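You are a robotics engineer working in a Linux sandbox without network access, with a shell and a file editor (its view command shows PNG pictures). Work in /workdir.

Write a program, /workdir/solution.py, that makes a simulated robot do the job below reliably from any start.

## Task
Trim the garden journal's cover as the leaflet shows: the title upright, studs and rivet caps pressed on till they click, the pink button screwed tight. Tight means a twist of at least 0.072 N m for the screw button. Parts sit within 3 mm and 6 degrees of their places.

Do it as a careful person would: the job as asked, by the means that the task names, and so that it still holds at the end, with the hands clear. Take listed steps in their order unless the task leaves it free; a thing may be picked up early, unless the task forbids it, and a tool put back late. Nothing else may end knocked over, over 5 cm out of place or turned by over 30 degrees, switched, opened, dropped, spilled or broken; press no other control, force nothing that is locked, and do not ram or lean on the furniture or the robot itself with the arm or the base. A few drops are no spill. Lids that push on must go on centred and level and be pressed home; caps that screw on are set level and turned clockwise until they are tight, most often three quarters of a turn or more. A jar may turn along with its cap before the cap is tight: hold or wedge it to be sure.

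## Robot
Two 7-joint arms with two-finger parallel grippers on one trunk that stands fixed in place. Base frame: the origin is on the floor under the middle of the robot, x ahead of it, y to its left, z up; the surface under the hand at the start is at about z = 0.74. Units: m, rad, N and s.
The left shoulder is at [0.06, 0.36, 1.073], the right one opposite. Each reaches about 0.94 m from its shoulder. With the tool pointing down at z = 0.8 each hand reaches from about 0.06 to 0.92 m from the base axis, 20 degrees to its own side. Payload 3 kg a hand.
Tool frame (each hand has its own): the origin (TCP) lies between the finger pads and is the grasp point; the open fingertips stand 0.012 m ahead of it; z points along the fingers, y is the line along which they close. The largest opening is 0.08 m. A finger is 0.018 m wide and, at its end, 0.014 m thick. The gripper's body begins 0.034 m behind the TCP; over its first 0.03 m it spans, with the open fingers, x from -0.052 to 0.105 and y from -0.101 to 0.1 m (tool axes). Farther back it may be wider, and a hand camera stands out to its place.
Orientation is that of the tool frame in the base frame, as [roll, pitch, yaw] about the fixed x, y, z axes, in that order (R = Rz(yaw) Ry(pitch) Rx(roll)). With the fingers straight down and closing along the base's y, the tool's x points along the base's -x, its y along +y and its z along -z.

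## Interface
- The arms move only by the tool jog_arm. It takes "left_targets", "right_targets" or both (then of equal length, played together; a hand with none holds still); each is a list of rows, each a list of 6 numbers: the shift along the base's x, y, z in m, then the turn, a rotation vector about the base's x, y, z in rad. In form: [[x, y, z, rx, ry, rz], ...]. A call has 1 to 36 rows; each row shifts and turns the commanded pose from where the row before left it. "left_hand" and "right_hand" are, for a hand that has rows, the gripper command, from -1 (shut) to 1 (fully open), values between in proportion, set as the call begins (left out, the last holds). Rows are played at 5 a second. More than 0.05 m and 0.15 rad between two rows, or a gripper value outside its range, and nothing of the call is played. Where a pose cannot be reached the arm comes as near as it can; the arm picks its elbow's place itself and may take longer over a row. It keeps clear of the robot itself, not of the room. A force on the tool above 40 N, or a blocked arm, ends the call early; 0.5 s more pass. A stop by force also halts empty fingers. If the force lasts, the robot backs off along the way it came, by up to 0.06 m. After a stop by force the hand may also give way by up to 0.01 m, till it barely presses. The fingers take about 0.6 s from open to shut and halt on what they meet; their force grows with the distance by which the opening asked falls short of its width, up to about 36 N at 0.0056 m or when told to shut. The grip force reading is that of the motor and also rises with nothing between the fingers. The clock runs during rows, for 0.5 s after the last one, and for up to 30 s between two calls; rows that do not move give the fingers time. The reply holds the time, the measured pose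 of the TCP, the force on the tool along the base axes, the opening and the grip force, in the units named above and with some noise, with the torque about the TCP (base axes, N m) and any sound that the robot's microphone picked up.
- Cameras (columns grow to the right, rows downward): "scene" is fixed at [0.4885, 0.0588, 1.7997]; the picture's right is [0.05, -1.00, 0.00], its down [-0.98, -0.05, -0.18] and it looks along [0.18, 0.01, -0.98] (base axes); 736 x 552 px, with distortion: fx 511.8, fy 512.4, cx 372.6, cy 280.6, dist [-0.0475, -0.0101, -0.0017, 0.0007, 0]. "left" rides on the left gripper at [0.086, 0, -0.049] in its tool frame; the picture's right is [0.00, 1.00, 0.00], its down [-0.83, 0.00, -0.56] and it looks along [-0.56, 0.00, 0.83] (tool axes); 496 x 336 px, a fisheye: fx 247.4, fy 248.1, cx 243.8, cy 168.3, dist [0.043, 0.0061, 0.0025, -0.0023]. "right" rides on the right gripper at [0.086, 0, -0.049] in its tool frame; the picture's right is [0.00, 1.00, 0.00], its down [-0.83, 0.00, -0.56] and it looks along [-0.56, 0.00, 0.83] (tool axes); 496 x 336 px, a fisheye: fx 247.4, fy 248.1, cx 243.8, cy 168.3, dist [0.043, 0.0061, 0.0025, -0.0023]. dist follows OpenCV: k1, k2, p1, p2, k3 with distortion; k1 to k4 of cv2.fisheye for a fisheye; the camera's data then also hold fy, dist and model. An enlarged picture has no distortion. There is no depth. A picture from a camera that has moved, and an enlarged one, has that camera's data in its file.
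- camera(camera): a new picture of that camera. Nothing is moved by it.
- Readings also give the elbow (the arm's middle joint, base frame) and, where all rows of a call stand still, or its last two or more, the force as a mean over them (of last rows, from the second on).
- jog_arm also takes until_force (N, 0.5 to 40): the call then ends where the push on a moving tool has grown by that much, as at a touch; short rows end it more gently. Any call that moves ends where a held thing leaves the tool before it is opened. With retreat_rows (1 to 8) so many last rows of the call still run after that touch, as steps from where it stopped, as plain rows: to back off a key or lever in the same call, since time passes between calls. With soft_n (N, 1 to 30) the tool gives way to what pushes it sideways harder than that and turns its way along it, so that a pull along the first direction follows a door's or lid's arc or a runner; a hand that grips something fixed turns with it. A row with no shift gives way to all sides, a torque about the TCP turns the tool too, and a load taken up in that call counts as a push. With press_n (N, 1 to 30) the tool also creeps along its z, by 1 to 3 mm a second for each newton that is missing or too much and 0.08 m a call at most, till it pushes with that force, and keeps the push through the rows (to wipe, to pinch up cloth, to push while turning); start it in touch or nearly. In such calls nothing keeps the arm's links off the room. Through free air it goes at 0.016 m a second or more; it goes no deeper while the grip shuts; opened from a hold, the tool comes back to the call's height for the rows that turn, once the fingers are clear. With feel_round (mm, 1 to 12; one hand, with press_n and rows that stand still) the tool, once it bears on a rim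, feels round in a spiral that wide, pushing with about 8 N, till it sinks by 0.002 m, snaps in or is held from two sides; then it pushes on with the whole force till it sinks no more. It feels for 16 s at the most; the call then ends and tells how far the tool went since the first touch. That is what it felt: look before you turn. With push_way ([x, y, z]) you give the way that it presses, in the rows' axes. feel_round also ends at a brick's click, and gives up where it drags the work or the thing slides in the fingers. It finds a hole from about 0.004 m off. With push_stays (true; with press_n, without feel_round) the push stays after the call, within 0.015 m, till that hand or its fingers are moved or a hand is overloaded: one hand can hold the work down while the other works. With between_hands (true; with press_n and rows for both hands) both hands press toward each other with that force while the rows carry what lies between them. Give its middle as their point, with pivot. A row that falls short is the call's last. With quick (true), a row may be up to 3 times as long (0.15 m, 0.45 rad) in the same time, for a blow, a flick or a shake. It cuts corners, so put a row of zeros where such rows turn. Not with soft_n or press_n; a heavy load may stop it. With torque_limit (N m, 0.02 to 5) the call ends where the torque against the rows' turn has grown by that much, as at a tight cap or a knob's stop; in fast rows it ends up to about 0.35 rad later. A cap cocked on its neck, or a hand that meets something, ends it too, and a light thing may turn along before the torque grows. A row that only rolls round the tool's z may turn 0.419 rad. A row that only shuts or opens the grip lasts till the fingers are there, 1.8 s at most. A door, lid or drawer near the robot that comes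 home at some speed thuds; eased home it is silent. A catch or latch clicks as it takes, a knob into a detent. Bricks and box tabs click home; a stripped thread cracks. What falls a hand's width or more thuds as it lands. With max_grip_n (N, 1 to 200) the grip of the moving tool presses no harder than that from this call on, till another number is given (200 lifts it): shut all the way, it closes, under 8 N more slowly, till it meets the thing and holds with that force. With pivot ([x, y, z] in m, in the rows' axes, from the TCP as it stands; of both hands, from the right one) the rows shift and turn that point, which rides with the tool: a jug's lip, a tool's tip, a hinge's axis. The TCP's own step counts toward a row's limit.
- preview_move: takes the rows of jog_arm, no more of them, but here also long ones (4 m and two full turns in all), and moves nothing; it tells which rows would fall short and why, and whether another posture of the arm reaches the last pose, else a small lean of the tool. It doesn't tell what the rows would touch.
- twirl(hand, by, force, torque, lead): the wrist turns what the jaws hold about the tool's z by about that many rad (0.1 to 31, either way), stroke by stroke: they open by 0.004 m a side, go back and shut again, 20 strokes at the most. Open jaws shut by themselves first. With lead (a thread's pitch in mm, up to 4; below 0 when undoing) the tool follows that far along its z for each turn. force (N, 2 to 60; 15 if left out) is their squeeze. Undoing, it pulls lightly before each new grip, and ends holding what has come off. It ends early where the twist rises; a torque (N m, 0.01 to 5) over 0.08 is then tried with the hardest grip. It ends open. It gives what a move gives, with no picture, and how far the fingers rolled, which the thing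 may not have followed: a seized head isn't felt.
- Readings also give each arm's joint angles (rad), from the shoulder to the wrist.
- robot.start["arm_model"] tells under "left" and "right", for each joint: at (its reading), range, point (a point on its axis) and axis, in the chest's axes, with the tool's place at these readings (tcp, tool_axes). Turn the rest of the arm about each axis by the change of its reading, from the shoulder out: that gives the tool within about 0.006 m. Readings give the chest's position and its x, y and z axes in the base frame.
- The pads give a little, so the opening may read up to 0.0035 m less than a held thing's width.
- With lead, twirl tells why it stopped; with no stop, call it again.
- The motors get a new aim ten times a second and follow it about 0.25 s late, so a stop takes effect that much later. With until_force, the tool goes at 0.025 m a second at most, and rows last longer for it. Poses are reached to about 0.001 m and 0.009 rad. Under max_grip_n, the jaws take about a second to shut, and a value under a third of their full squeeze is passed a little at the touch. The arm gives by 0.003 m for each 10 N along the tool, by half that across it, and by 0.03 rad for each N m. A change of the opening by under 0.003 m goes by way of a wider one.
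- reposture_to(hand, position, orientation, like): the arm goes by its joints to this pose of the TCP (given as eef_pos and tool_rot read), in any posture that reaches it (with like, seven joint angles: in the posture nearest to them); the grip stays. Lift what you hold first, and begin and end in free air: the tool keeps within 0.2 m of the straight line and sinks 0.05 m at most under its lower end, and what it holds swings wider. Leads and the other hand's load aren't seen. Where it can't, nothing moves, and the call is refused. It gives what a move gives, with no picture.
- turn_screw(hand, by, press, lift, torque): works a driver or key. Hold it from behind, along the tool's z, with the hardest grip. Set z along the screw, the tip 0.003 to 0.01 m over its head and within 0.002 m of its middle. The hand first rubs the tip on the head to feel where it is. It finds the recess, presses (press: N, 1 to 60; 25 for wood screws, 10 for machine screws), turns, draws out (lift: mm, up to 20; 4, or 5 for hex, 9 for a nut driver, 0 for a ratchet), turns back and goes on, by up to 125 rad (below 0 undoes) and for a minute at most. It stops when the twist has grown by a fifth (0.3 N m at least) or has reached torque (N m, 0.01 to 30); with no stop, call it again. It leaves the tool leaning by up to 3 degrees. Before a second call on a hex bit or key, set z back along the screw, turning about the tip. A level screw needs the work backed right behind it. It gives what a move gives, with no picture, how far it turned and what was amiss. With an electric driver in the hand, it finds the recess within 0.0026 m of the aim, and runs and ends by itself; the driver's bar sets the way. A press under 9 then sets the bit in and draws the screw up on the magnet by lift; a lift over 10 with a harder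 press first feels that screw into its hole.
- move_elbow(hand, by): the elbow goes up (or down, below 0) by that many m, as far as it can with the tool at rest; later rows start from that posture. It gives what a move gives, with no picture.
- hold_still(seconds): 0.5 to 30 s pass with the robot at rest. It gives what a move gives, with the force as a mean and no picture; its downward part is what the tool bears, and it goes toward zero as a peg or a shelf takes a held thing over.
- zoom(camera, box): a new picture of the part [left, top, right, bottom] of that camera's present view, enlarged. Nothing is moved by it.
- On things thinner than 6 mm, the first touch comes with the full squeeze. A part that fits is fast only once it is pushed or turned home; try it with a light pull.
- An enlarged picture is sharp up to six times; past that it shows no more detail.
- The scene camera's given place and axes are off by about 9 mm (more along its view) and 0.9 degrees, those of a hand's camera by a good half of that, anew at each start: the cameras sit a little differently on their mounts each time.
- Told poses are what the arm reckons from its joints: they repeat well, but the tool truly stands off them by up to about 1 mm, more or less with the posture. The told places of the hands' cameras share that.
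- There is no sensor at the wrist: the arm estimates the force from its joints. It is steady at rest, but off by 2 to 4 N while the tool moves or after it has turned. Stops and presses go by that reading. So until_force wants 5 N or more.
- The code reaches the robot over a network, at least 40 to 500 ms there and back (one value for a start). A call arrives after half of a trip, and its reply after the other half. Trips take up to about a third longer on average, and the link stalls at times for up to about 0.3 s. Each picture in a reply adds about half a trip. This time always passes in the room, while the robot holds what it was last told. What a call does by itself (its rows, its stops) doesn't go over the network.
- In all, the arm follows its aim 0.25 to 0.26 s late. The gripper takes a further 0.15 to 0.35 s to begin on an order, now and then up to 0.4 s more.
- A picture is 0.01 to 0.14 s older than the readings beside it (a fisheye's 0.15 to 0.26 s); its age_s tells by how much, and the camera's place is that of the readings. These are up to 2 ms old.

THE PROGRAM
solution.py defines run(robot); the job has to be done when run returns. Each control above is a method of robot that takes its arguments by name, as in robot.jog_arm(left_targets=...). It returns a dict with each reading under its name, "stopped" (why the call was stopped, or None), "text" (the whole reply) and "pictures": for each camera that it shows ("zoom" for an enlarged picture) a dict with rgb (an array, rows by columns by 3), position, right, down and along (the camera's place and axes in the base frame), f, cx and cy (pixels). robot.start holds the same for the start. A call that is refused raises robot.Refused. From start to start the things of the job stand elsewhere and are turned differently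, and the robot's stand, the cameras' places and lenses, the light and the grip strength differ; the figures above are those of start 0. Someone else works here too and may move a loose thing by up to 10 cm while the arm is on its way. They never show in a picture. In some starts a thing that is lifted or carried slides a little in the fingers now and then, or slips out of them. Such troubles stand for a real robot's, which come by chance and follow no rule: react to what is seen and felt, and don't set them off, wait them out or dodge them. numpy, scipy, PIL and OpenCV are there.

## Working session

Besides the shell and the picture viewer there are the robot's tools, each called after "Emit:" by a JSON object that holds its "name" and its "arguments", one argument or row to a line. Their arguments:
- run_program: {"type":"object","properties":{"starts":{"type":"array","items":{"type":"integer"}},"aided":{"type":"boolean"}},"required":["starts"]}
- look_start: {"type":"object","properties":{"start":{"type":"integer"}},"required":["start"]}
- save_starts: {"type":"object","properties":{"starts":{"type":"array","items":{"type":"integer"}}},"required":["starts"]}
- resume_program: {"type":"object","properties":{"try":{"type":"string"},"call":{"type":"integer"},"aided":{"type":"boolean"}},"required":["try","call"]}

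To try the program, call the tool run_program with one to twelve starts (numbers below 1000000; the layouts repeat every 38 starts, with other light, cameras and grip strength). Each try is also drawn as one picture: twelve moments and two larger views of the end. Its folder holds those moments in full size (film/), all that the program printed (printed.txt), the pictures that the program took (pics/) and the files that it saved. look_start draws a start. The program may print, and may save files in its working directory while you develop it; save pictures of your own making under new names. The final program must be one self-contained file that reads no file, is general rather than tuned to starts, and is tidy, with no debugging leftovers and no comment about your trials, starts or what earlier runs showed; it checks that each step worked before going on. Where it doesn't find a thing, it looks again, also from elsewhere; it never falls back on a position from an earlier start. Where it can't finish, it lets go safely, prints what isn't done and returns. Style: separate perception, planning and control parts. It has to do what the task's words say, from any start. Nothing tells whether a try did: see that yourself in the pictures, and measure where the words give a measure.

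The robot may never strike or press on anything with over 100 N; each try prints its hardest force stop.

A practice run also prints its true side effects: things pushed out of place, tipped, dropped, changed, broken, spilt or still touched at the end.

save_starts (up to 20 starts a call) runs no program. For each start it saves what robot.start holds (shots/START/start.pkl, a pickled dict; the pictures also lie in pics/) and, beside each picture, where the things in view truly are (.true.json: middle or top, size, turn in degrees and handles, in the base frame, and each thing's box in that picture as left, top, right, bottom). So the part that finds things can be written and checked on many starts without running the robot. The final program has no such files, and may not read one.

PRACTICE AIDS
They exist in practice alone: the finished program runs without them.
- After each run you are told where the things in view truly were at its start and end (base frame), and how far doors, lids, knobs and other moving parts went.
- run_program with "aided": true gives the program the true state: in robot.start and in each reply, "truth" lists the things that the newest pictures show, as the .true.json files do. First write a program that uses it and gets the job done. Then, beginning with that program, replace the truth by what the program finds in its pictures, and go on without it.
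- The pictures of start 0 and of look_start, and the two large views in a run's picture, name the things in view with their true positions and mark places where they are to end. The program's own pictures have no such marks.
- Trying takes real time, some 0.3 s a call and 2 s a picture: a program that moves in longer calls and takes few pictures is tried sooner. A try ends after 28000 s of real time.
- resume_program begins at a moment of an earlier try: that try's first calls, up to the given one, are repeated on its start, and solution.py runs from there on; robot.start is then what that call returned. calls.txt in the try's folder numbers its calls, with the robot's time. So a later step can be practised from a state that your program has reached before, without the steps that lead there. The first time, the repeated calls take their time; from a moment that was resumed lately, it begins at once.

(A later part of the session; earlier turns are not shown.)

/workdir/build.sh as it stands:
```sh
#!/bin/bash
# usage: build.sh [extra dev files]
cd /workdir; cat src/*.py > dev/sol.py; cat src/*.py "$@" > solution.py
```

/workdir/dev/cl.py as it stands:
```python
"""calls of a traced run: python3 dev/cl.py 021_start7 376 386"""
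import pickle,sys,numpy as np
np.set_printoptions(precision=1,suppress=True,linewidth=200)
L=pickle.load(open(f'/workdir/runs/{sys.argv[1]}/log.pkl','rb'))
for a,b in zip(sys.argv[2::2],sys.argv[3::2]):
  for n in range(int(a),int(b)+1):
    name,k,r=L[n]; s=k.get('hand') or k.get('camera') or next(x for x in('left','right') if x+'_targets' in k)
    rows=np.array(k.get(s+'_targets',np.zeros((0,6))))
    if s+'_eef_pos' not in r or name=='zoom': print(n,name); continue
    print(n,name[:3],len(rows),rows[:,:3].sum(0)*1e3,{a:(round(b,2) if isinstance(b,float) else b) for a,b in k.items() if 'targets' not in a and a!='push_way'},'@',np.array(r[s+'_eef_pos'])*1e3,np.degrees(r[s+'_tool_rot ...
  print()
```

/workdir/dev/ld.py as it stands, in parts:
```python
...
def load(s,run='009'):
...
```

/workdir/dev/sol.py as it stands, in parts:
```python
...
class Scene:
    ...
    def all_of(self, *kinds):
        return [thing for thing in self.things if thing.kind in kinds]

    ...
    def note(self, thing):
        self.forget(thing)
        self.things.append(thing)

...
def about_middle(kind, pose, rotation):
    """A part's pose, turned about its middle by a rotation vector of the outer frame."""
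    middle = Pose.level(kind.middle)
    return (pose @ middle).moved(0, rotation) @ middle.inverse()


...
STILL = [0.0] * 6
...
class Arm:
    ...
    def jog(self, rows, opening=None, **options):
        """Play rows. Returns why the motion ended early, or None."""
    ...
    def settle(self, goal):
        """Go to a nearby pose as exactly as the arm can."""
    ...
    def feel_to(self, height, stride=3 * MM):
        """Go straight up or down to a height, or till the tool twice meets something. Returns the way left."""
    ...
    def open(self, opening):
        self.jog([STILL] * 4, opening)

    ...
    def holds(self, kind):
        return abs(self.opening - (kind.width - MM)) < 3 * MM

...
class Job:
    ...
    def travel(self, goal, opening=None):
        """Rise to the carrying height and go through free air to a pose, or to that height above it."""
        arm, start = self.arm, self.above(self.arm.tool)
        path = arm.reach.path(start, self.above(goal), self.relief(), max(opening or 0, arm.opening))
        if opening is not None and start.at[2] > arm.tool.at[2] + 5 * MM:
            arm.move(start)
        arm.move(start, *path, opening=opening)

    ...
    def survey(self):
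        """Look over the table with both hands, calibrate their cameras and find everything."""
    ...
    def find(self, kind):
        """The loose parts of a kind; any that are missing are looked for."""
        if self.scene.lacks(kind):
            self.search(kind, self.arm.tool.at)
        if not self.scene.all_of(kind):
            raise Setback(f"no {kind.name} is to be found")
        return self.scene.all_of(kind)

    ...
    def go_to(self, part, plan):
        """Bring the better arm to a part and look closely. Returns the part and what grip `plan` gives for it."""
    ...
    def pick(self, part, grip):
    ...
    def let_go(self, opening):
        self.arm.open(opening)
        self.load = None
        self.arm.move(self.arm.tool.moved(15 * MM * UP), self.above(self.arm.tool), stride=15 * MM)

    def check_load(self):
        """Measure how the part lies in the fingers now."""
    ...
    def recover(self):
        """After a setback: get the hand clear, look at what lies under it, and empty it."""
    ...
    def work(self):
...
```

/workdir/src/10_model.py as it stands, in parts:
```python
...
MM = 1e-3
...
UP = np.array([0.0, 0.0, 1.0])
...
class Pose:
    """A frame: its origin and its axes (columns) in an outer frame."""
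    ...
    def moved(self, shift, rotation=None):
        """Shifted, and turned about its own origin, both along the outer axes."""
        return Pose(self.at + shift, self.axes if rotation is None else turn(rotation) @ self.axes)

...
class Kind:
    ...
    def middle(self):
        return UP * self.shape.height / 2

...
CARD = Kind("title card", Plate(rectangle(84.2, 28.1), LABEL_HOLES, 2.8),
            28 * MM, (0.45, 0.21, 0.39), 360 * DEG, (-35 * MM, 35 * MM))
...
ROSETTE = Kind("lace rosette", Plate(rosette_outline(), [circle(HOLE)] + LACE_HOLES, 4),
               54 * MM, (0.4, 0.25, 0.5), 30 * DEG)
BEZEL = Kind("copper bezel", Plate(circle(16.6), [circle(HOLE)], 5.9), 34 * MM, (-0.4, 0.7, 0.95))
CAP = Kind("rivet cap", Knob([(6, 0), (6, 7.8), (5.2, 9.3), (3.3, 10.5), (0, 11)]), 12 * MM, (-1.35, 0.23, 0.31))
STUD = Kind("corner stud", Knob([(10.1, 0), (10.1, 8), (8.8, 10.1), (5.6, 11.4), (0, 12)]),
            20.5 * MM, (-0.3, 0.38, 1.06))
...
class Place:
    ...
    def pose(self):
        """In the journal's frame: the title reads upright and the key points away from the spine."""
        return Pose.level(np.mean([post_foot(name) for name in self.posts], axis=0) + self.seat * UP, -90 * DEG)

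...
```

```bash
cd /workdir; cat > dev/e12.py <<'E'


def _work(self):
    self.survey(); sc=self.scene
    for kind,n in ((CARD,3),(BEZEL,10),(STUD,6),(CAP,4),(ROSETTE,3)):
        part=min(sc.all_of(kind),key=lambda t:t.middle[0]); out=[]
        try:
            part,grip=self.go_to(part,partial(best_grip,self.reaches,places=[],scene=sc))
            for i in range(n):
                g=replace(grip,tool=about_middle(BEZEL,grip.tool,UP*.04*(i%3))) if kind is BEZEL else grip
                self.pick(part,g); a=self.arm; o=a.opening
                self.travel(Pose(sc.journal.at-[.08,0,0],a.tool.axes)); self.travel(g.tool); h=self.check_load(); d=(h.at-self.load.pose.at)*1e3
                out.append(f"{o*1e3:.1f}"+(f"({d[0]:.0f},{d[2]:.0f})" if np.abs(d).max()>1.3 else ''))
                a.settle(g.tool.moved(12*MM*UP)); a.feel_to(g.tool.at[2]); self.let_go(g.opening)
        except Setback as e:
            out.append(f"@{_ST['clock']:.0f} "+str(e)[:50]); self.recover()
        print(kind.name,*out)
Job.work=_work
Job.run=lambda self: self.work()
E
./build.sh dev/trace.py dev/e12.py
```

```text
(no output)
```

Emit:
{"name": "run_program", "arguments": {
  "starts": [15,16,12,14,3],
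  "aided": true
}}

```text
start 15: the program ran to its end; ended at 640 s after 316 calls; force stops 0; side effects: none; picture: runs/023_start15/film.png
truly, at the start (base frame, m): title card middle [0.811, 0.348, 0.758], turned -76.0 degrees; label frame middle [0.748, 0.332, 0.759], turned -76.0 degrees; lace rosette middle [0.669, 0.348, 0.759], turned -76.0 degrees; copper bezel middle [0.69, 0.268, 0.76], turned -76.0 degrees; key charm middle [0.788, -0.146, 0.759], turned -116.0 degrees; corner stud middle [0.886, -0.043, 0.746], turned 37.0 degrees; corner stud middle [0.858, -0.171, 0.746], turned -37.0 degrees; corner stud middle [0.633, -0.316, 0.746], turned 51.0 degrees; corner stud middle [0.61, -0.047, 0.746], turned 167.0 degrees; rivet cap middle [0.561, -0.03, 0.745], turned -42.0 degrees; rivet cap middle [0.843, -0.014, 0.745], turned 123.0 degrees; rivet cap middle [0.681, -0.302, 0.745], turned 34.0 degrees; screw button middle [0.692, -0.027, 0.748], turned -120.0 degrees; charm rest middle [0.788, -0.145, 0.751], turned -116.0 degrees; garden journal middle [0.74, 0.1, 0.774], turned -90.0 degrees; peg board middle [0.74, 0.33, 0.751], turned -76.0 degrees
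truly, at the end (base frame, m): title card middle [0.811, 0.349, 0.758], turned -76.0 degrees; label frame middle [0.748, 0.332, 0.759], turned -76.0 degrees; lace rosette middle [0.669, 0.348, 0.759], turned -75.0 degrees; copper bezel middle [0.689, 0.268, 0.76], turned -74.0 degrees; key charm middle [0.788, -0.146, 0.759], turned -116.0 degrees; corner stud middle [0.886, -0.043, 0.746], turned 37.0 degrees; corner stud middle [0.858, -0.171, 0.746], turned -37.0 degrees; corner stud middle [0.633, -0.316, 0.746], turned 51.0 degrees; corner stud middle [0.611, -0.047, 0.746], turned 170.0 degrees; rivet cap middle [0.561, -0.028, 0.745], turned -41.0 degrees; rivet cap middle [0.681, -0.302, 0.745], turned 34.0 degrees; screw button middle [0.692, -0.027, 0.748], turned -120.0 degrees; peg board middle [0.74, 0.33, 0.751], turned -76.0 degrees; garden journal middle [0.74, 0.1, 0.774], turned -90.0 degrees
title card 27.0 27.0 27.0
copper bezel 32.8 32.8 @265 the part did not come up with the fingers
corner stud 19.8 19.8 19.8 19.8 19.5 19.5
rivet cap 11.5 11.5 11.5 11.5(-0,-2)
lace rosette 52.5 52.7 53.0

start 16: the program ran to its end; ended at 750 s after 330 calls; force stops 0; side effects: none; picture: runs/023_start16/film.png
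truly, at the start (base frame, m): title card middle [0.672, 0.29, 0.758], turned -94.0 degrees; label frame middle [0.607, 0.295, 0.759], turned -94.0 degrees; lace rosette middle [0.537, 0.334, 0.759], turned -94.0 degrees; copper bezel middle [0.532, 0.251, 0.76], turned -94.0 degrees; key charm middle [0.748, -0.176, 0.759], turned -119.0 degrees; corner stud middle [0.437, -0.108, 0.746], turned 161.0 degrees; corner stud middle [0.694, -0.091, 0.746], turned -117.0 degrees; corner stud middle [0.788, -0.088, 0.746], turned 31.0 degrees; corner stud middle [0.787, -0.354, 0.746], turned -116.0 degrees; rivet cap middle [0.678, -0.375, 0.745], turned -64.0 degrees; rivet cap middle [0.487, -0.247, 0.745], turned -141.0 degrees; rivet cap middle [0.486, -0.001, 0.745], turned 137.0 degrees; screw button middle [0.547, -0.157, 0.748], turned 137.0 degrees; charm rest middle [0.748, -0.175, 0.751], turned -119.0 degrees; peg board middle [0.599, 0.295, 0.751], turned -94.0 degrees; garden journal middle [0.69, 0.05, 0.774], turned -90.0 degrees
truly, at the end (base frame, m): title card middle [0.672, 0.29, 0.758], turned -94.0 degrees; label frame middle [0.607, 0.294, 0.759], turned -94.0 degrees; lace rosette middle [0.537, 0.335, 0.759], turned -93.0 degrees; copper bezel middle [0.553, 0.234, 0.751], turned -85.0 degrees; key charm middle [0.748, -0.176, 0.759], turned -119.0 degrees; corner stud middle [0.437, -0.108, 0.746], turned 160.0 degrees; corner stud middle [0.694, -0.091, 0.746], turned -117.0 degrees; corner stud middle [0.788, -0.088, 0.746], turned 31.0 degrees; corner stud middle [0.787, -0.354, 0.746], turned -116.0 degrees; rivet cap middle [0.678, -0.375, 0.745], turned -64.0 degrees; rivet cap middle [0.487, -0.246, 0.745], turned -140.0 degrees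; rivet cap middle [0.486, -0.001, 0.745], turned 137.0 degrees; screw button middle [0.547, -0.157, 0.748], turned 137.0 degrees; peg board middle [0.6, 0.295, 0.751], turned -94.0 degrees; garden journal middle [0.69, 0.05, 0.774], turned -90.0 degrees
title card 26.7 26.7 26.7
copper bezel 32.4 32.2 32.2 @324 the part did not come up with the fingers
corner stud 19.8 19.6 19.6 19.8 19.8 19.6
rivet cap 11.0 11.0 11.0 11.0
lace rosette 52.9 52.9 52.9

start 12: the program ran to its end; ended at 904 s after 411 calls; force stops 0; side effects: none; picture: runs/023_start12/film.png
truly, at the start (base frame, m): title card middle [0.662, 0.298, 0.758], turned -53.0 degrees; label frame middle [0.61, 0.259, 0.759], turned -53.0 degrees; lace rosette middle [0.531, 0.243, 0.759], turned -53.0 degrees; copper bezel middle [0.582, 0.177, 0.76], turned -53.0 degrees; key charm middle [0.738, -0.268, 0.759], turned -114.0 degrees; corner stud middle [0.667, -0.174, 0.746], turned -97.0 degrees; corner stud middle [0.597, -0.322, 0.746], turned 130.0 degrees; corner stud middle [0.653, -0.427, 0.746], turned -125.0 degrees; corner stud middle [0.832, -0.074, 0.746], turned 150.0 degrees; rivet cap middle [0.577, -0.241, 0.745], turned 63.0 degrees; rivet cap middle [0.5, -0.113, 0.745], turned 128.0 degrees; rivet cap middle [0.723, -0.17, 0.745], turned -86.0 degrees; screw button middle [0.484, -0.034, 0.748], turned -171.0 degrees; peg board middle [0.604, 0.254, 0.751], turned -53.0 degrees; charm rest middle [0.738, -0.267, 0.751], turned -114.0 degrees; garden journal middle [0.69, 0.0, 0.774], turned -90.0 degrees
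truly, at the end (base frame, m): title card middle [0.662, 0.297, 0.758], turned -53.0 degrees; label frame middle [0.61, 0.259, 0.759], turned -53.0 degrees; lace rosette middle [0.532, 0.24, 0.763], turned -54.0 degrees; copper bezel middle [0.582, 0.177, 0.76], turned -53.0 degrees; key charm middle [0.738, -0.268, 0.759], turned -114.0 degrees; corner stud middle [0.667, -0.174, 0.746], turned -97.0 degrees; corner stud middle [0.597, -0.321, 0.746], turned 129.0 degrees; corner stud middle [0.653, -0.427, 0.746], turned -125.0 degrees; corner stud middle [0.832, -0.074, 0.746], turned 150.0 degrees; rivet cap middle [0.577, -0.241, 0.745], turned 63.0 degrees; rivet cap middle [0.5, -0.113, 0.745], turned 129.0 degrees; rivet cap middle [0.723, -0.17, 0.745], turned -86.0 degrees; screw button middle [0.484, -0.034, 0.748], turned -171.0 degrees; peg board middle [0.604, 0.254, 0.751], turned -53.0 degrees; garden journal middle [0.69, 0.0, 0.774], turned -90.0 degrees
title card 26.9 26.6 26.9
copper bezel 32.2 32.5 32.5 32.2 32.5(1,-1) 32.5 32.2 32.5 32.5 32.2
corner stud 19.6 19.6 19.6 19.6 19.6 19.6
rivet cap 11.2 11.2 11.2 11.2
lace rosette 52.8 52.8 52.8

start 14: the program ran to its end; ended at 895 s after 406 calls; force stops 0; side effects: none; picture: runs/023_start14/film.png
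truly, at the start (base frame, m): title card middle [0.76, 0.363, 0.758], turned -87.0 degrees; label frame middle [0.695, 0.36, 0.759], turned -87.0 degrees; lace rosette middle [0.621, 0.392, 0.759], turned -87.0 degrees; copper bezel middle [0.625, 0.309, 0.76], turned -87.0 degrees; key charm middle [0.693, -0.019, 0.759], turned -67.0 degrees; corner stud middle [0.481, 0.143, 0.746], turned -163.0 degrees; corner stud middle [0.508, 0.04, 0.746], turned -130.0 degrees; corner stud middle [0.606, -0.032, 0.746], turned 86.0 degrees; corner stud middle [0.634, -0.179, 0.746], turned -28.0 degrees; rivet cap middle [0.55, 0.057, 0.745], turned 83.0 degrees; rivet cap middle [0.587, -0.267, 0.745], turned 28.0 degrees; rivet cap middle [0.738, -0.128, 0.745], turned 16.0 degrees; screw button middle [0.571, -0.084, 0.748], turned -139.0 degrees; peg board middle [0.687, 0.36, 0.751], turned -87.0 degrees; charm rest middle [0.693, -0.019, 0.751], turned -67.0 degrees; garden journal middle [0.69, 0.15, 0.774], turned -90.0 degrees
truly, at the end (base frame, m): title card middle [0.76, 0.362, 0.758], turned -87.0 degrees; label frame middle [0.696, 0.36, 0.759], turned -87.0 degrees; lace rosette middle [0.623, 0.391, 0.759], turned -88.0 degrees; copper bezel middle [0.627, 0.308, 0.76], turned -91.0 degrees; key charm middle [0.693, -0.019, 0.759], turned -67.0 degrees; corner stud middle [0.481, 0.144, 0.746], turned -165.0 degrees; corner stud middle [0.508, 0.04, 0.746], turned -130.0 degrees; corner stud middle [0.606, -0.032, 0.746], turned 86.0 degrees; corner stud middle [0.634, -0.179, 0.746], turned -28.0 degrees; rivet cap middle [0.55, 0.056, 0.745], turned 83.0 degrees; rivet cap middle [0.587, -0.267, 0.745], turned 28.0 degrees; rivet cap middle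 [0.738, -0.128, 0.745], turned 16.0 degrees; screw button middle [0.571, -0.084, 0.748], turned -139.0 degrees; peg board middle [0.688, 0.359, 0.751], turned -87.0 degrees; garden journal middle [0.69, 0.15, 0.774], turned -90.0 degrees; leaflet middle [0.976, 0.183, 0.873], turned -98.0 degrees
title card 26.9 26.9 26.9(0,-1)
copper bezel 32.6 32.3 32.0 32.3 32.3 32.3 32.3 32.3 32.3 32.3
corner stud 20.1 20.1 19.7 20.1 20.1 20.1
rivet cap 11.2 11.2 11.2 11.2
lace rosette 53.0 52.7 53.0

start 3: the program ran to its end; ended at 866 s after 415 calls; force stops 0; side effects: none; picture: runs/023_start3/film.png
truly, at the start (base frame, m): title card middle [0.855, 0.315, 0.758], turned -86.0 degrees; label frame middle [0.79, 0.311, 0.759], turned -86.0 degrees; lace rosette middle [0.716, 0.341, 0.759], turned -86.0 degrees; copper bezel middle [0.721, 0.258, 0.76], turned -86.0 degrees; key charm middle [0.755, -0.185, 0.759], turned -91.0 degrees; corner stud middle [0.507, -0.101, 0.746], turned -120.0 degrees; corner stud middle [0.852, -0.3, 0.746], turned -59.0 degrees; corner stud middle [0.539, 0.053, 0.746], turned 44.0 degrees; corner stud middle [0.773, -0.1, 0.746], turned 78.0 degrees; rivet cap middle [0.869, -0.068, 0.745], turned -56.0 degrees; rivet cap middle [0.686, -0.105, 0.745], turned 19.0 degrees; rivet cap middle [0.814, -0.116, 0.745], turned -165.0 degrees; screw button middle [0.884, 0.044, 0.748], turned -69.0 degrees; garden journal middle [0.74, 0.1, 0.774], turned -90.0 degrees; charm rest middle [0.755, -0.184, 0.751], turned -91.0 degrees; peg board middle [0.783, 0.31, 0.751], turned -86.0 degrees
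truly, at the end (base frame, m): title card middle [0.855, 0.316, 0.758], turned -86.0 degrees; label frame middle [0.79, 0.311, 0.759], turned -86.0 degrees; lace rosette middle [0.716, 0.342, 0.759], turned -87.0 degrees; copper bezel middle [0.721, 0.259, 0.76], turned -95.0 degrees; key charm middle [0.755, -0.185, 0.759], turned -91.0 degrees; corner stud middle [0.507, -0.103, 0.746], turned -119.0 degrees; corner stud middle [0.852, -0.3, 0.746], turned -59.0 degrees; corner stud middle [0.539, 0.053, 0.746], turned 44.0 degrees; corner stud middle [0.773, -0.1, 0.746], turned 78.0 degrees; rivet cap middle [0.869, -0.068, 0.745], turned -56.0 degrees; rivet cap middle [0.686, -0.104, 0.745], turned 19.0 degrees; rivet cap middle [0.814, -0.116, 0.745], turned -165.0 degrees; screw button middle [0.884, 0.044, 0.748], turned -69.0 degrees; peg board middle [0.782, 0.311, 0.751], turned -86.0 degrees; garden journal middle [0.74, 0.1, 0.774], turned -90.0 degrees; leaflet middle [1.022, 0.142, 0.873], turned -89.0 degrees
title card 26.8 26.8 26.8
copper bezel 33.0 32.8 32.5 32.8 32.8 32.5 32.8 32.8 32.5 32.8
corner stud 19.5 19.5 19.8 19.5 19.5 19.5(0,3)
rivet cap 11.4 11.4 11.4 11.4
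lace rosette 52.8 52.5(1,-1) 52.8(1,-1)
```

```bash
cd /workdir; for s in 15 16; do n=$(grep SETBACK runs/023_start$s/trace.txt | awk '{print $1}'); python3 dev/cl.py 023_start$s $((n-13)) $((n)); grep -B12 SETBACK runs/023_start$s/trace.txt | grep in_hand; done; python3 - <<'E'
import pickle
L=pickle.load(open('/workdir/runs/023_start16/log.pkl','rb'))
print([t for t in L[0][2]['truth'] if 'bezel' in t['name']])
E
```

```text
107 jog 9 [ 40. 172.   0.] {} @ [690.3 268.8 838.4] [180.   -1.  130.1] F [-0.1, -1.4, -0.5] o 32.8 
108 zoom
109 jog 7 [  0.   0. -60.] {} @ [690.3 268.2 778.5] [180.   -1.  130.1] F [-1.2, -1.0, -0.7] o 32.8 
110 jog 10 [  0.   0. -12.] {'until_force': 7.0} @ [690.7 267.9 767.5] [180.   -1.  130.1] F [1.6, -0.5, 0.2] o 32.8 
111 jog 4 [0. 0. 0.] {'left_hand': 0.2} @ [690.7 268.1 766.3] [180.   -1.  130.1] F [2.2, 0.2, 0.1] o 47.8 
112 jog 8 [ 0.  0. 72.] {} @ [690.1 268.  838.8] [180.   -1.  130.1] F [0.7, 0.5, -0.4] o 47.8 
113 jog 4 [0. 0. 0.] {'left_hand': 0.2} @ [690.2 268.  838.6] [-180.    -1.   132.1] F [0.3, -1.0, -0.8] o 47.8 
114 jog 6 [  0.   0. -52.] {} @ [690.2 268.  786.4] [180.   -1.1 132.6] F [1.2, 0.8, 1.4] o 47.8 
115 jog 11 [  0.   0. -20.] {'until_force': 7.0} @ [690.2 268.5 766.2] [180.   -1.1 132.6] F [-0.7, 0.0, -2.1] o 47.8 
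116 jog 4 [0. 0. 0.] {'left_hand': -1.0} @ [690.2 268.5 766.2] [180.   -1.1 132.6] F [-0.7, -0.3, -2.2] o 33.0 
117 jog 6 [ 0.  0. 14.] {'until_force': 7.0} @ [690.4 268.7 780.4] [180.   -1.1 132.6] F [-0.4, 0.2, 1.3] o 0.0 stopped in row 6 (left hand): the held thing left the tool; the comman
118 jog 3 [0. 0. 0.] {'until_force': 7.0} @ [690.4 268.7 780.4] [180.   -1.1 132.6] F [-0.1, 0.2, 0.3] o 0.0 
119 jog 4 [0. 0. 0.] {'left_hand': 0.2} @ [690.4 268.7 780.4] [180.   -1.1 132.6] F [0.1, 0.4, 0.4] o 48.3 
120 jog 7 [ 0.  0. 58.] {} @ [690.4 268.6 838.5] [180.   -1.1 132.6] F [0.6, -0.1, -0.3] o 48.3 

108   241   measure_in_hand   -> P[ 0.5 -0.   9.4] y-177.8 t179.1  ERR [ 0.9  0.3 -0. ] yaw 0.0 tilt 1/1
123 jog 10 [-68. 205.   0.] {} @ [531.4 251.  838.6] [-179.8   -0.3  130.3] F [1.5, -0.6, -0.7] o 32.2 
124 zoom
125 jog 7 [  1.   0. -62.] {} @ [532.  251.2 776.5] [-179.7   -0.3  130.3] F [0.4, -0.8, -0.3] o 32.2 
126 jog 10 [  0.   0. -12.] {'until_force': 7.0} @ [533.4 251.  771.8] [-179.8   -0.3  130.3] F [-1.7, 1.0, -1.0] o 32.2 stopped in row 4 (left hand): the force on the tool changed by as much
127 jog 8 [ 0.  0. -7.] {'until_force': 7.0} @ [533.1 251.1 771.7] [-179.7   -0.3  130.3] F [1.0, -0.9, 0.0] o 32.2 stopped in row 4 (left hand): the force on the tool changed by as much
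128 jog 4 [0. 0. 0.] {'left_hand': 0.2} @ [533.1 251.2 771.7] [-179.8   -0.3  130.3] F [1.0, -1.5, 0.6] o 48.1 
129 jog 8 [ 0.  0. 67.] {} @ [532.4 251.3 838.7] [-179.7   -0.3  130.3] F [2.1, -1.4, -0.2] o 48.1 
130 jog 4 [0. 0. 0.] {'left_hand': 0.2} @ [532.5 251.2 838.5] [-179.3   -0.1  125.9] F [0.1, -0.2, -1.3] o 48.1 
131 jog 6 [ -1.   0. -53.] {} @ [532.2 251.  786. ] [-179.7   -0.4  125.8] F [2.9, -0.8, 0.2] o 48.1 
132 jog 3 [ 0.  0. -1.] {} @ [532.2 251.3 785.3] [-179.7   -0.4  125.8] F [2.0, -1.3, 0.8] o 48.1 
133 jog 11 [  0.   0. -20.] {'until_force': 7.0} @ [531.9 251.4 764.6] [-179.7   -0.4  125.8] F [0.0, 1.2, 1.2] o 48.1 
134 jog 4 [0. 0. 0.] {'left_hand': -1.0} @ [531.9 251.2 764.7] [-179.4   -0.3  125.8] F [0.2, 0.3, -0.5] o 15.0 
135 jog 4 [0. 0. 0.] {'left_hand': 0.2} @ [532.  251.2 764.7] [-179.4   -0.3  125.8] F [1.1, 1.3, 0.2] o 47.8 
136 jog 8 [ 0.  0. 74.] {} @ [532.  251.  838.9] [-179.4   -0.3  125.8] F [-0.3, 1.3, -0.3] o 47.8 

124   299   measure_in_hand   -> P[-0.8 -0.   8.9] y124.0 t178.5  ERR [-0.2  0.4 -0.4] yaw 0.0 tilt 1/2
[{'name': 'copper bezel', 'centre': [0.532, 0.251, 0.76], 'size': [0.034, 0.034, 0.006], 'yaw': -94.0, 'tilt': 0, 'foot_top_z': [0.757, 0.763]}]
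```

```bash
cd /workdir; cat > dev/e12.py <<'E'


MAXSB=30
def _work(self):
    self.survey(); sc=self.scene; kind=BEZEL; part=None
    for force in (200,12,200):
        out=[]
        for i in range(10):
            try:
                if part is None: part,grip=self.go_to(self.find(kind)[0],partial(best_grip,self.reaches,places=[],scene=sc))
                a=self.arm; a.jog([STILL],max_grip_n=force)
                g=replace(grip,tool=grip.tool.moved(0,UP*.04*(i%5-2)))
                self.pick(part,g); o=a.opening; a.jog([STILL]*10)
                out.append(f"{o*1e3:.1f}"+('' if a.holds(kind) else 'LOST'))
                if a.feel_to(g.tool.at[2])>.003 or i%3==2: sc.note(part); part=None
                self.let_go(g.opening)
            except Setback as e:
                out.append(f"@{_ST['clock']:.0f} "+str(e)[:24]); self.recover(); part=None
        print(force,*out)
Job.work=_work
Job.run=lambda self: self.work()
E
./build.sh dev/trace.py dev/e12.py
```

```text
(no output)
```

Emit:
{"name": "run_program", "arguments": {
  "starts": [15,16,53],
  "aided": true
}}

```text
start 15: the program ran to its end; ended at 818 s after 412 calls; force stops 0; side effects: none; picture: runs/024_start15/film.png
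truly, at the start (base frame, m): title card middle [0.811, 0.348, 0.758], turned -76.0 degrees; label frame middle [0.748, 0.332, 0.759], turned -76.0 degrees; lace rosette middle [0.669, 0.348, 0.759], turned -76.0 degrees; copper bezel middle [0.69, 0.268, 0.76], turned -76.0 degrees; key charm middle [0.788, -0.146, 0.759], turned -116.0 degrees; corner stud middle [0.886, -0.043, 0.746], turned 37.0 degrees; corner stud middle [0.858, -0.171, 0.746], turned -37.0 degrees; corner stud middle [0.633, -0.316, 0.746], turned 51.0 degrees; corner stud middle [0.61, -0.047, 0.746], turned 167.0 degrees; rivet cap middle [0.561, -0.03, 0.745], turned -42.0 degrees; rivet cap middle [0.843, -0.014, 0.745], turned 123.0 degrees; rivet cap middle [0.681, -0.302, 0.745], turned 34.0 degrees; screw button middle [0.692, -0.027, 0.748], turned -120.0 degrees; charm rest middle [0.788, -0.145, 0.751], turned -116.0 degrees; garden journal middle [0.74, 0.1, 0.774], turned -90.0 degrees; peg board middle [0.74, 0.33, 0.751], turned -76.0 degrees
truly, at the end (base frame, m): title card middle [0.811, 0.348, 0.758], turned -76.0 degrees; label frame middle [0.748, 0.332, 0.759], turned -76.0 degrees; lace rosette middle [0.67, 0.349, 0.759], turned -76.0 degrees; copper bezel middle [0.691, 0.269, 0.76], turned -66.0 degrees; key charm middle [0.788, -0.146, 0.759], turned -116.0 degrees; corner stud middle [0.886, -0.043, 0.746], turned 37.0 degrees; corner stud middle [0.858, -0.171, 0.746], turned -37.0 degrees; corner stud middle [0.633, -0.316, 0.746], turned 51.0 degrees; corner stud middle [0.61, -0.047, 0.746], turned 167.0 degrees; rivet cap middle [0.561, -0.03, 0.745], turned -42.0 degrees; rivet cap middle [0.681, -0.302, 0.745], turned 34.0 degrees; screw button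 middle [0.692, -0.027, 0.748], turned -120.0 degrees; peg board middle [0.741, 0.331, 0.751], turned -76.0 degrees; garden journal middle [0.74, 0.1, 0.774], turned -90.0 degrees; leaflet middle [1.036, 0.075, 0.873], turned -88.0 degrees; charm rest middle [0.788, -0.145, 0.751], turned -116.0 degrees
200 32.3 32.3 32.5 33.0 33.0 32.3 32.3 32.3 32.5 33.0
12 32.8 33.0 33.3 32.5 32.8 33.3 @505 the part did not come up 33.0 33.3 32.8
200 32.8 32.3 32.3 32.3 32.3 32.5 32.3 32.5 32.5 32.3

start 16: the program ran to its end; ended at 903 s after 410 calls; force stops 0; side effects: none; picture: runs/024_start16/film.png
truly, at the start (base frame, m): title card middle [0.672, 0.29, 0.758], turned -94.0 degrees; label frame middle [0.607, 0.295, 0.759], turned -94.0 degrees; lace rosette middle [0.537, 0.334, 0.759], turned -94.0 degrees; copper bezel middle [0.532, 0.251, 0.76], turned -94.0 degrees; key charm middle [0.748, -0.176, 0.759], turned -119.0 degrees; corner stud middle [0.437, -0.108, 0.746], turned 161.0 degrees; corner stud middle [0.694, -0.091, 0.746], turned -117.0 degrees; corner stud middle [0.788, -0.088, 0.746], turned 31.0 degrees; corner stud middle [0.787, -0.354, 0.746], turned -116.0 degrees; rivet cap middle [0.678, -0.375, 0.745], turned -64.0 degrees; rivet cap middle [0.487, -0.247, 0.745], turned -141.0 degrees; rivet cap middle [0.486, -0.001, 0.745], turned 137.0 degrees; screw button middle [0.547, -0.157, 0.748], turned 137.0 degrees; charm rest middle [0.748, -0.175, 0.751], turned -119.0 degrees; peg board middle [0.599, 0.295, 0.751], turned -94.0 degrees; garden journal middle [0.69, 0.05, 0.774], turned -90.0 degrees
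truly, at the end (base frame, m): title card middle [0.673, 0.291, 0.758], turned -94.0 degrees; label frame middle [0.608, 0.296, 0.759], turned -94.0 degrees; lace rosette middle [0.538, 0.336, 0.759], turned -94.0 degrees; copper bezel middle [0.533, 0.253, 0.76], turned -100.0 degrees; key charm middle [0.748, -0.176, 0.759], turned -119.0 degrees; corner stud middle [0.437, -0.108, 0.746], turned 161.0 degrees; corner stud middle [0.694, -0.091, 0.746], turned -117.0 degrees; corner stud middle [0.788, -0.088, 0.746], turned 31.0 degrees; corner stud middle [0.787, -0.354, 0.746], turned -116.0 degrees; rivet cap middle [0.678, -0.375, 0.745], turned -64.0 degrees; rivet cap middle [0.487, -0.247, 0.745], turned -141.0 degrees; rivet cap middle [0.486, -0.001, 0.745], turned 137.0 degrees; screw button middle [0.547, -0.157, 0.748], turned 137.0 degrees; peg board middle [0.6, 0.296, 0.751], turned -94.0 degrees; garden journal middle [0.69, 0.05, 0.774], turned -90.0 degrees
200 32.9 32.9 32.7 32.7 32.4 32.9 @287 the part did not come up 32.9 32.4 32.2
12 33.1 32.9 32.7 32.7 32.7 33.1 33.4 33.1 32.9 32.7
200 32.7 32.7 32.4 32.2 32.2 32.7 32.4 32.2 32.2 32.2

start 53: the program ran to its end; ended at 781 s after 399 calls; force stops 0; side effects: none; picture: runs/024_start53/film.png
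truly, at the start (base frame, m): title card middle [0.811, 0.348, 0.758], turned -76.0 degrees; label frame middle [0.748, 0.332, 0.759], turned -76.0 degrees; lace rosette middle [0.669, 0.349, 0.759], turned -76.0 degrees; copper bezel middle [0.689, 0.268, 0.76], turned -76.0 degrees; key charm middle [0.788, -0.146, 0.759], turned -116.0 degrees; corner stud middle [0.886, -0.043, 0.746], turned 37.0 degrees; corner stud middle [0.858, -0.171, 0.746], turned -37.0 degrees; corner stud middle [0.633, -0.315, 0.746], turned 51.0 degrees; corner stud middle [0.61, -0.047, 0.746], turned 167.0 degrees; rivet cap middle [0.561, -0.03, 0.745], turned -42.0 degrees; rivet cap middle [0.843, -0.013, 0.745], turned 123.0 degrees; rivet cap middle [0.681, -0.302, 0.745], turned 34.0 degrees; screw button middle [0.692, -0.027, 0.748], turned -120.0 degrees; peg board middle [0.74, 0.33, 0.751], turned -76.0 degrees; garden journal middle [0.74, 0.1, 0.774], turned -90.0 degrees; charm rest middle [0.788, -0.145, 0.751], turned -116.0 degrees
truly, at the end (base frame, m): title card middle [0.81, 0.348, 0.758], turned -76.0 degrees; label frame middle [0.747, 0.333, 0.759], turned -76.0 degrees; lace rosette middle [0.669, 0.35, 0.759], turned -76.0 degrees; copper bezel middle [0.688, 0.269, 0.76], turned -70.0 degrees; key charm middle [0.788, -0.146, 0.759], turned -116.0 degrees; corner stud middle [0.886, -0.043, 0.746], turned 37.0 degrees; corner stud middle [0.858, -0.171, 0.746], turned -37.0 degrees; corner stud middle [0.633, -0.315, 0.746], turned 51.0 degrees; corner stud middle [0.61, -0.047, 0.746], turned 167.0 degrees; rivet cap middle [0.561, -0.03, 0.745], turned -42.0 degrees; rivet cap middle [0.843, -0.013, 0.745], turned 123.0 degrees; rivet cap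 middle [0.681, -0.302, 0.745], turned 34.0 degrees; screw button middle [0.692, -0.027, 0.748], turned -120.0 degrees; peg board middle [0.74, 0.331, 0.751], turned -76.0 degrees; garden journal middle [0.74, 0.1, 0.774], turned -90.0 degrees; leaflet middle [1.036, 0.075, 0.873], turned -88.0 degrees
200 32.7 33.0 33.0 32.7 32.7 32.3 32.7 33.0 33.0 32.7
12 32.7 32.7 33.0 33.0 33.0 33.0 33.0 33.3 33.3 33.3
200 32.3 32.3 32.3 32.3 32.7 32.3 32.3 32.7 32.7 32.7
```

```bash
cd /workdir && cat build.sh && wc -l src/* dev/*.py && ls runs | tail -40
```

```text
#!/bin/bash
# usage: build.sh [extra dev files]
cd /workdir; cat src/*.py > dev/sol.py; cat src/*.py "$@" > solution.py
   300 src/10_model.py
   217 src/20_view.py
   157 src/22_journal.py
   304 src/24_scene.py
   352 src/30_plan.py
   102 src/40_control.py
   477 src/50_job.py
    44 dev/base.py
    11 dev/cl.py
    30 dev/drop.py
    31 dev/e1.py
    20 dev/e10.py
    22 dev/e11.py
    21 dev/e12.py
    23 dev/e2.py
    21 dev/e3.py
    14 dev/e4.py
    18 dev/e5.py
    38 dev/e6.py
    62 dev/e7.py
    12 dev/e8.py
    49 dev/e9.py
     8 dev/ed.py
    17 dev/geo.py
    25 dev/ld.py
    15 dev/mont.py
    15 dev/replay.py
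    23 dev/rp.py
    12 dev/s1.py
     9 dev/s10.py
     7 dev/s2.py
    20 dev/s3.py
    31 dev/s4.py
    21 dev/s5.py
    20 dev/s6.py
    18 dev/s7.py
    13 dev/s8.py
    39 dev/s9.py
     9 dev/sm.py
  1909 dev/sol.py
    12 dev/t1.py
    17 dev/t10.py
    12 dev/t11.py
    33 dev/t2.py
    34 dev/t3.py
    24 dev/t4.py
    17 dev/t5.py
    28 dev/t6.py
    20 dev/t7.py
    13 dev/t8.py
     7 dev/t9.py
    68 dev/trace.py
  4821 total
019_start18
019_start2
020_start11
020_start12
020_start13
020_start14
020_start15
020_start3
021_start1
021_start10
021_start12
021_start16
021_start19
021_start3
021_start4
021_start5
021_start6
021_start7
021_start8
021_start9
022_start38
022_start39
022_start40
022_start41
022_start42
022_start43
022_start44
022_start46
022_start51
022_start52
022_start55
022_start56
023_start12
023_start14
023_start15
023_start16
023_start3
024_start15
024_start16
024_start53
```

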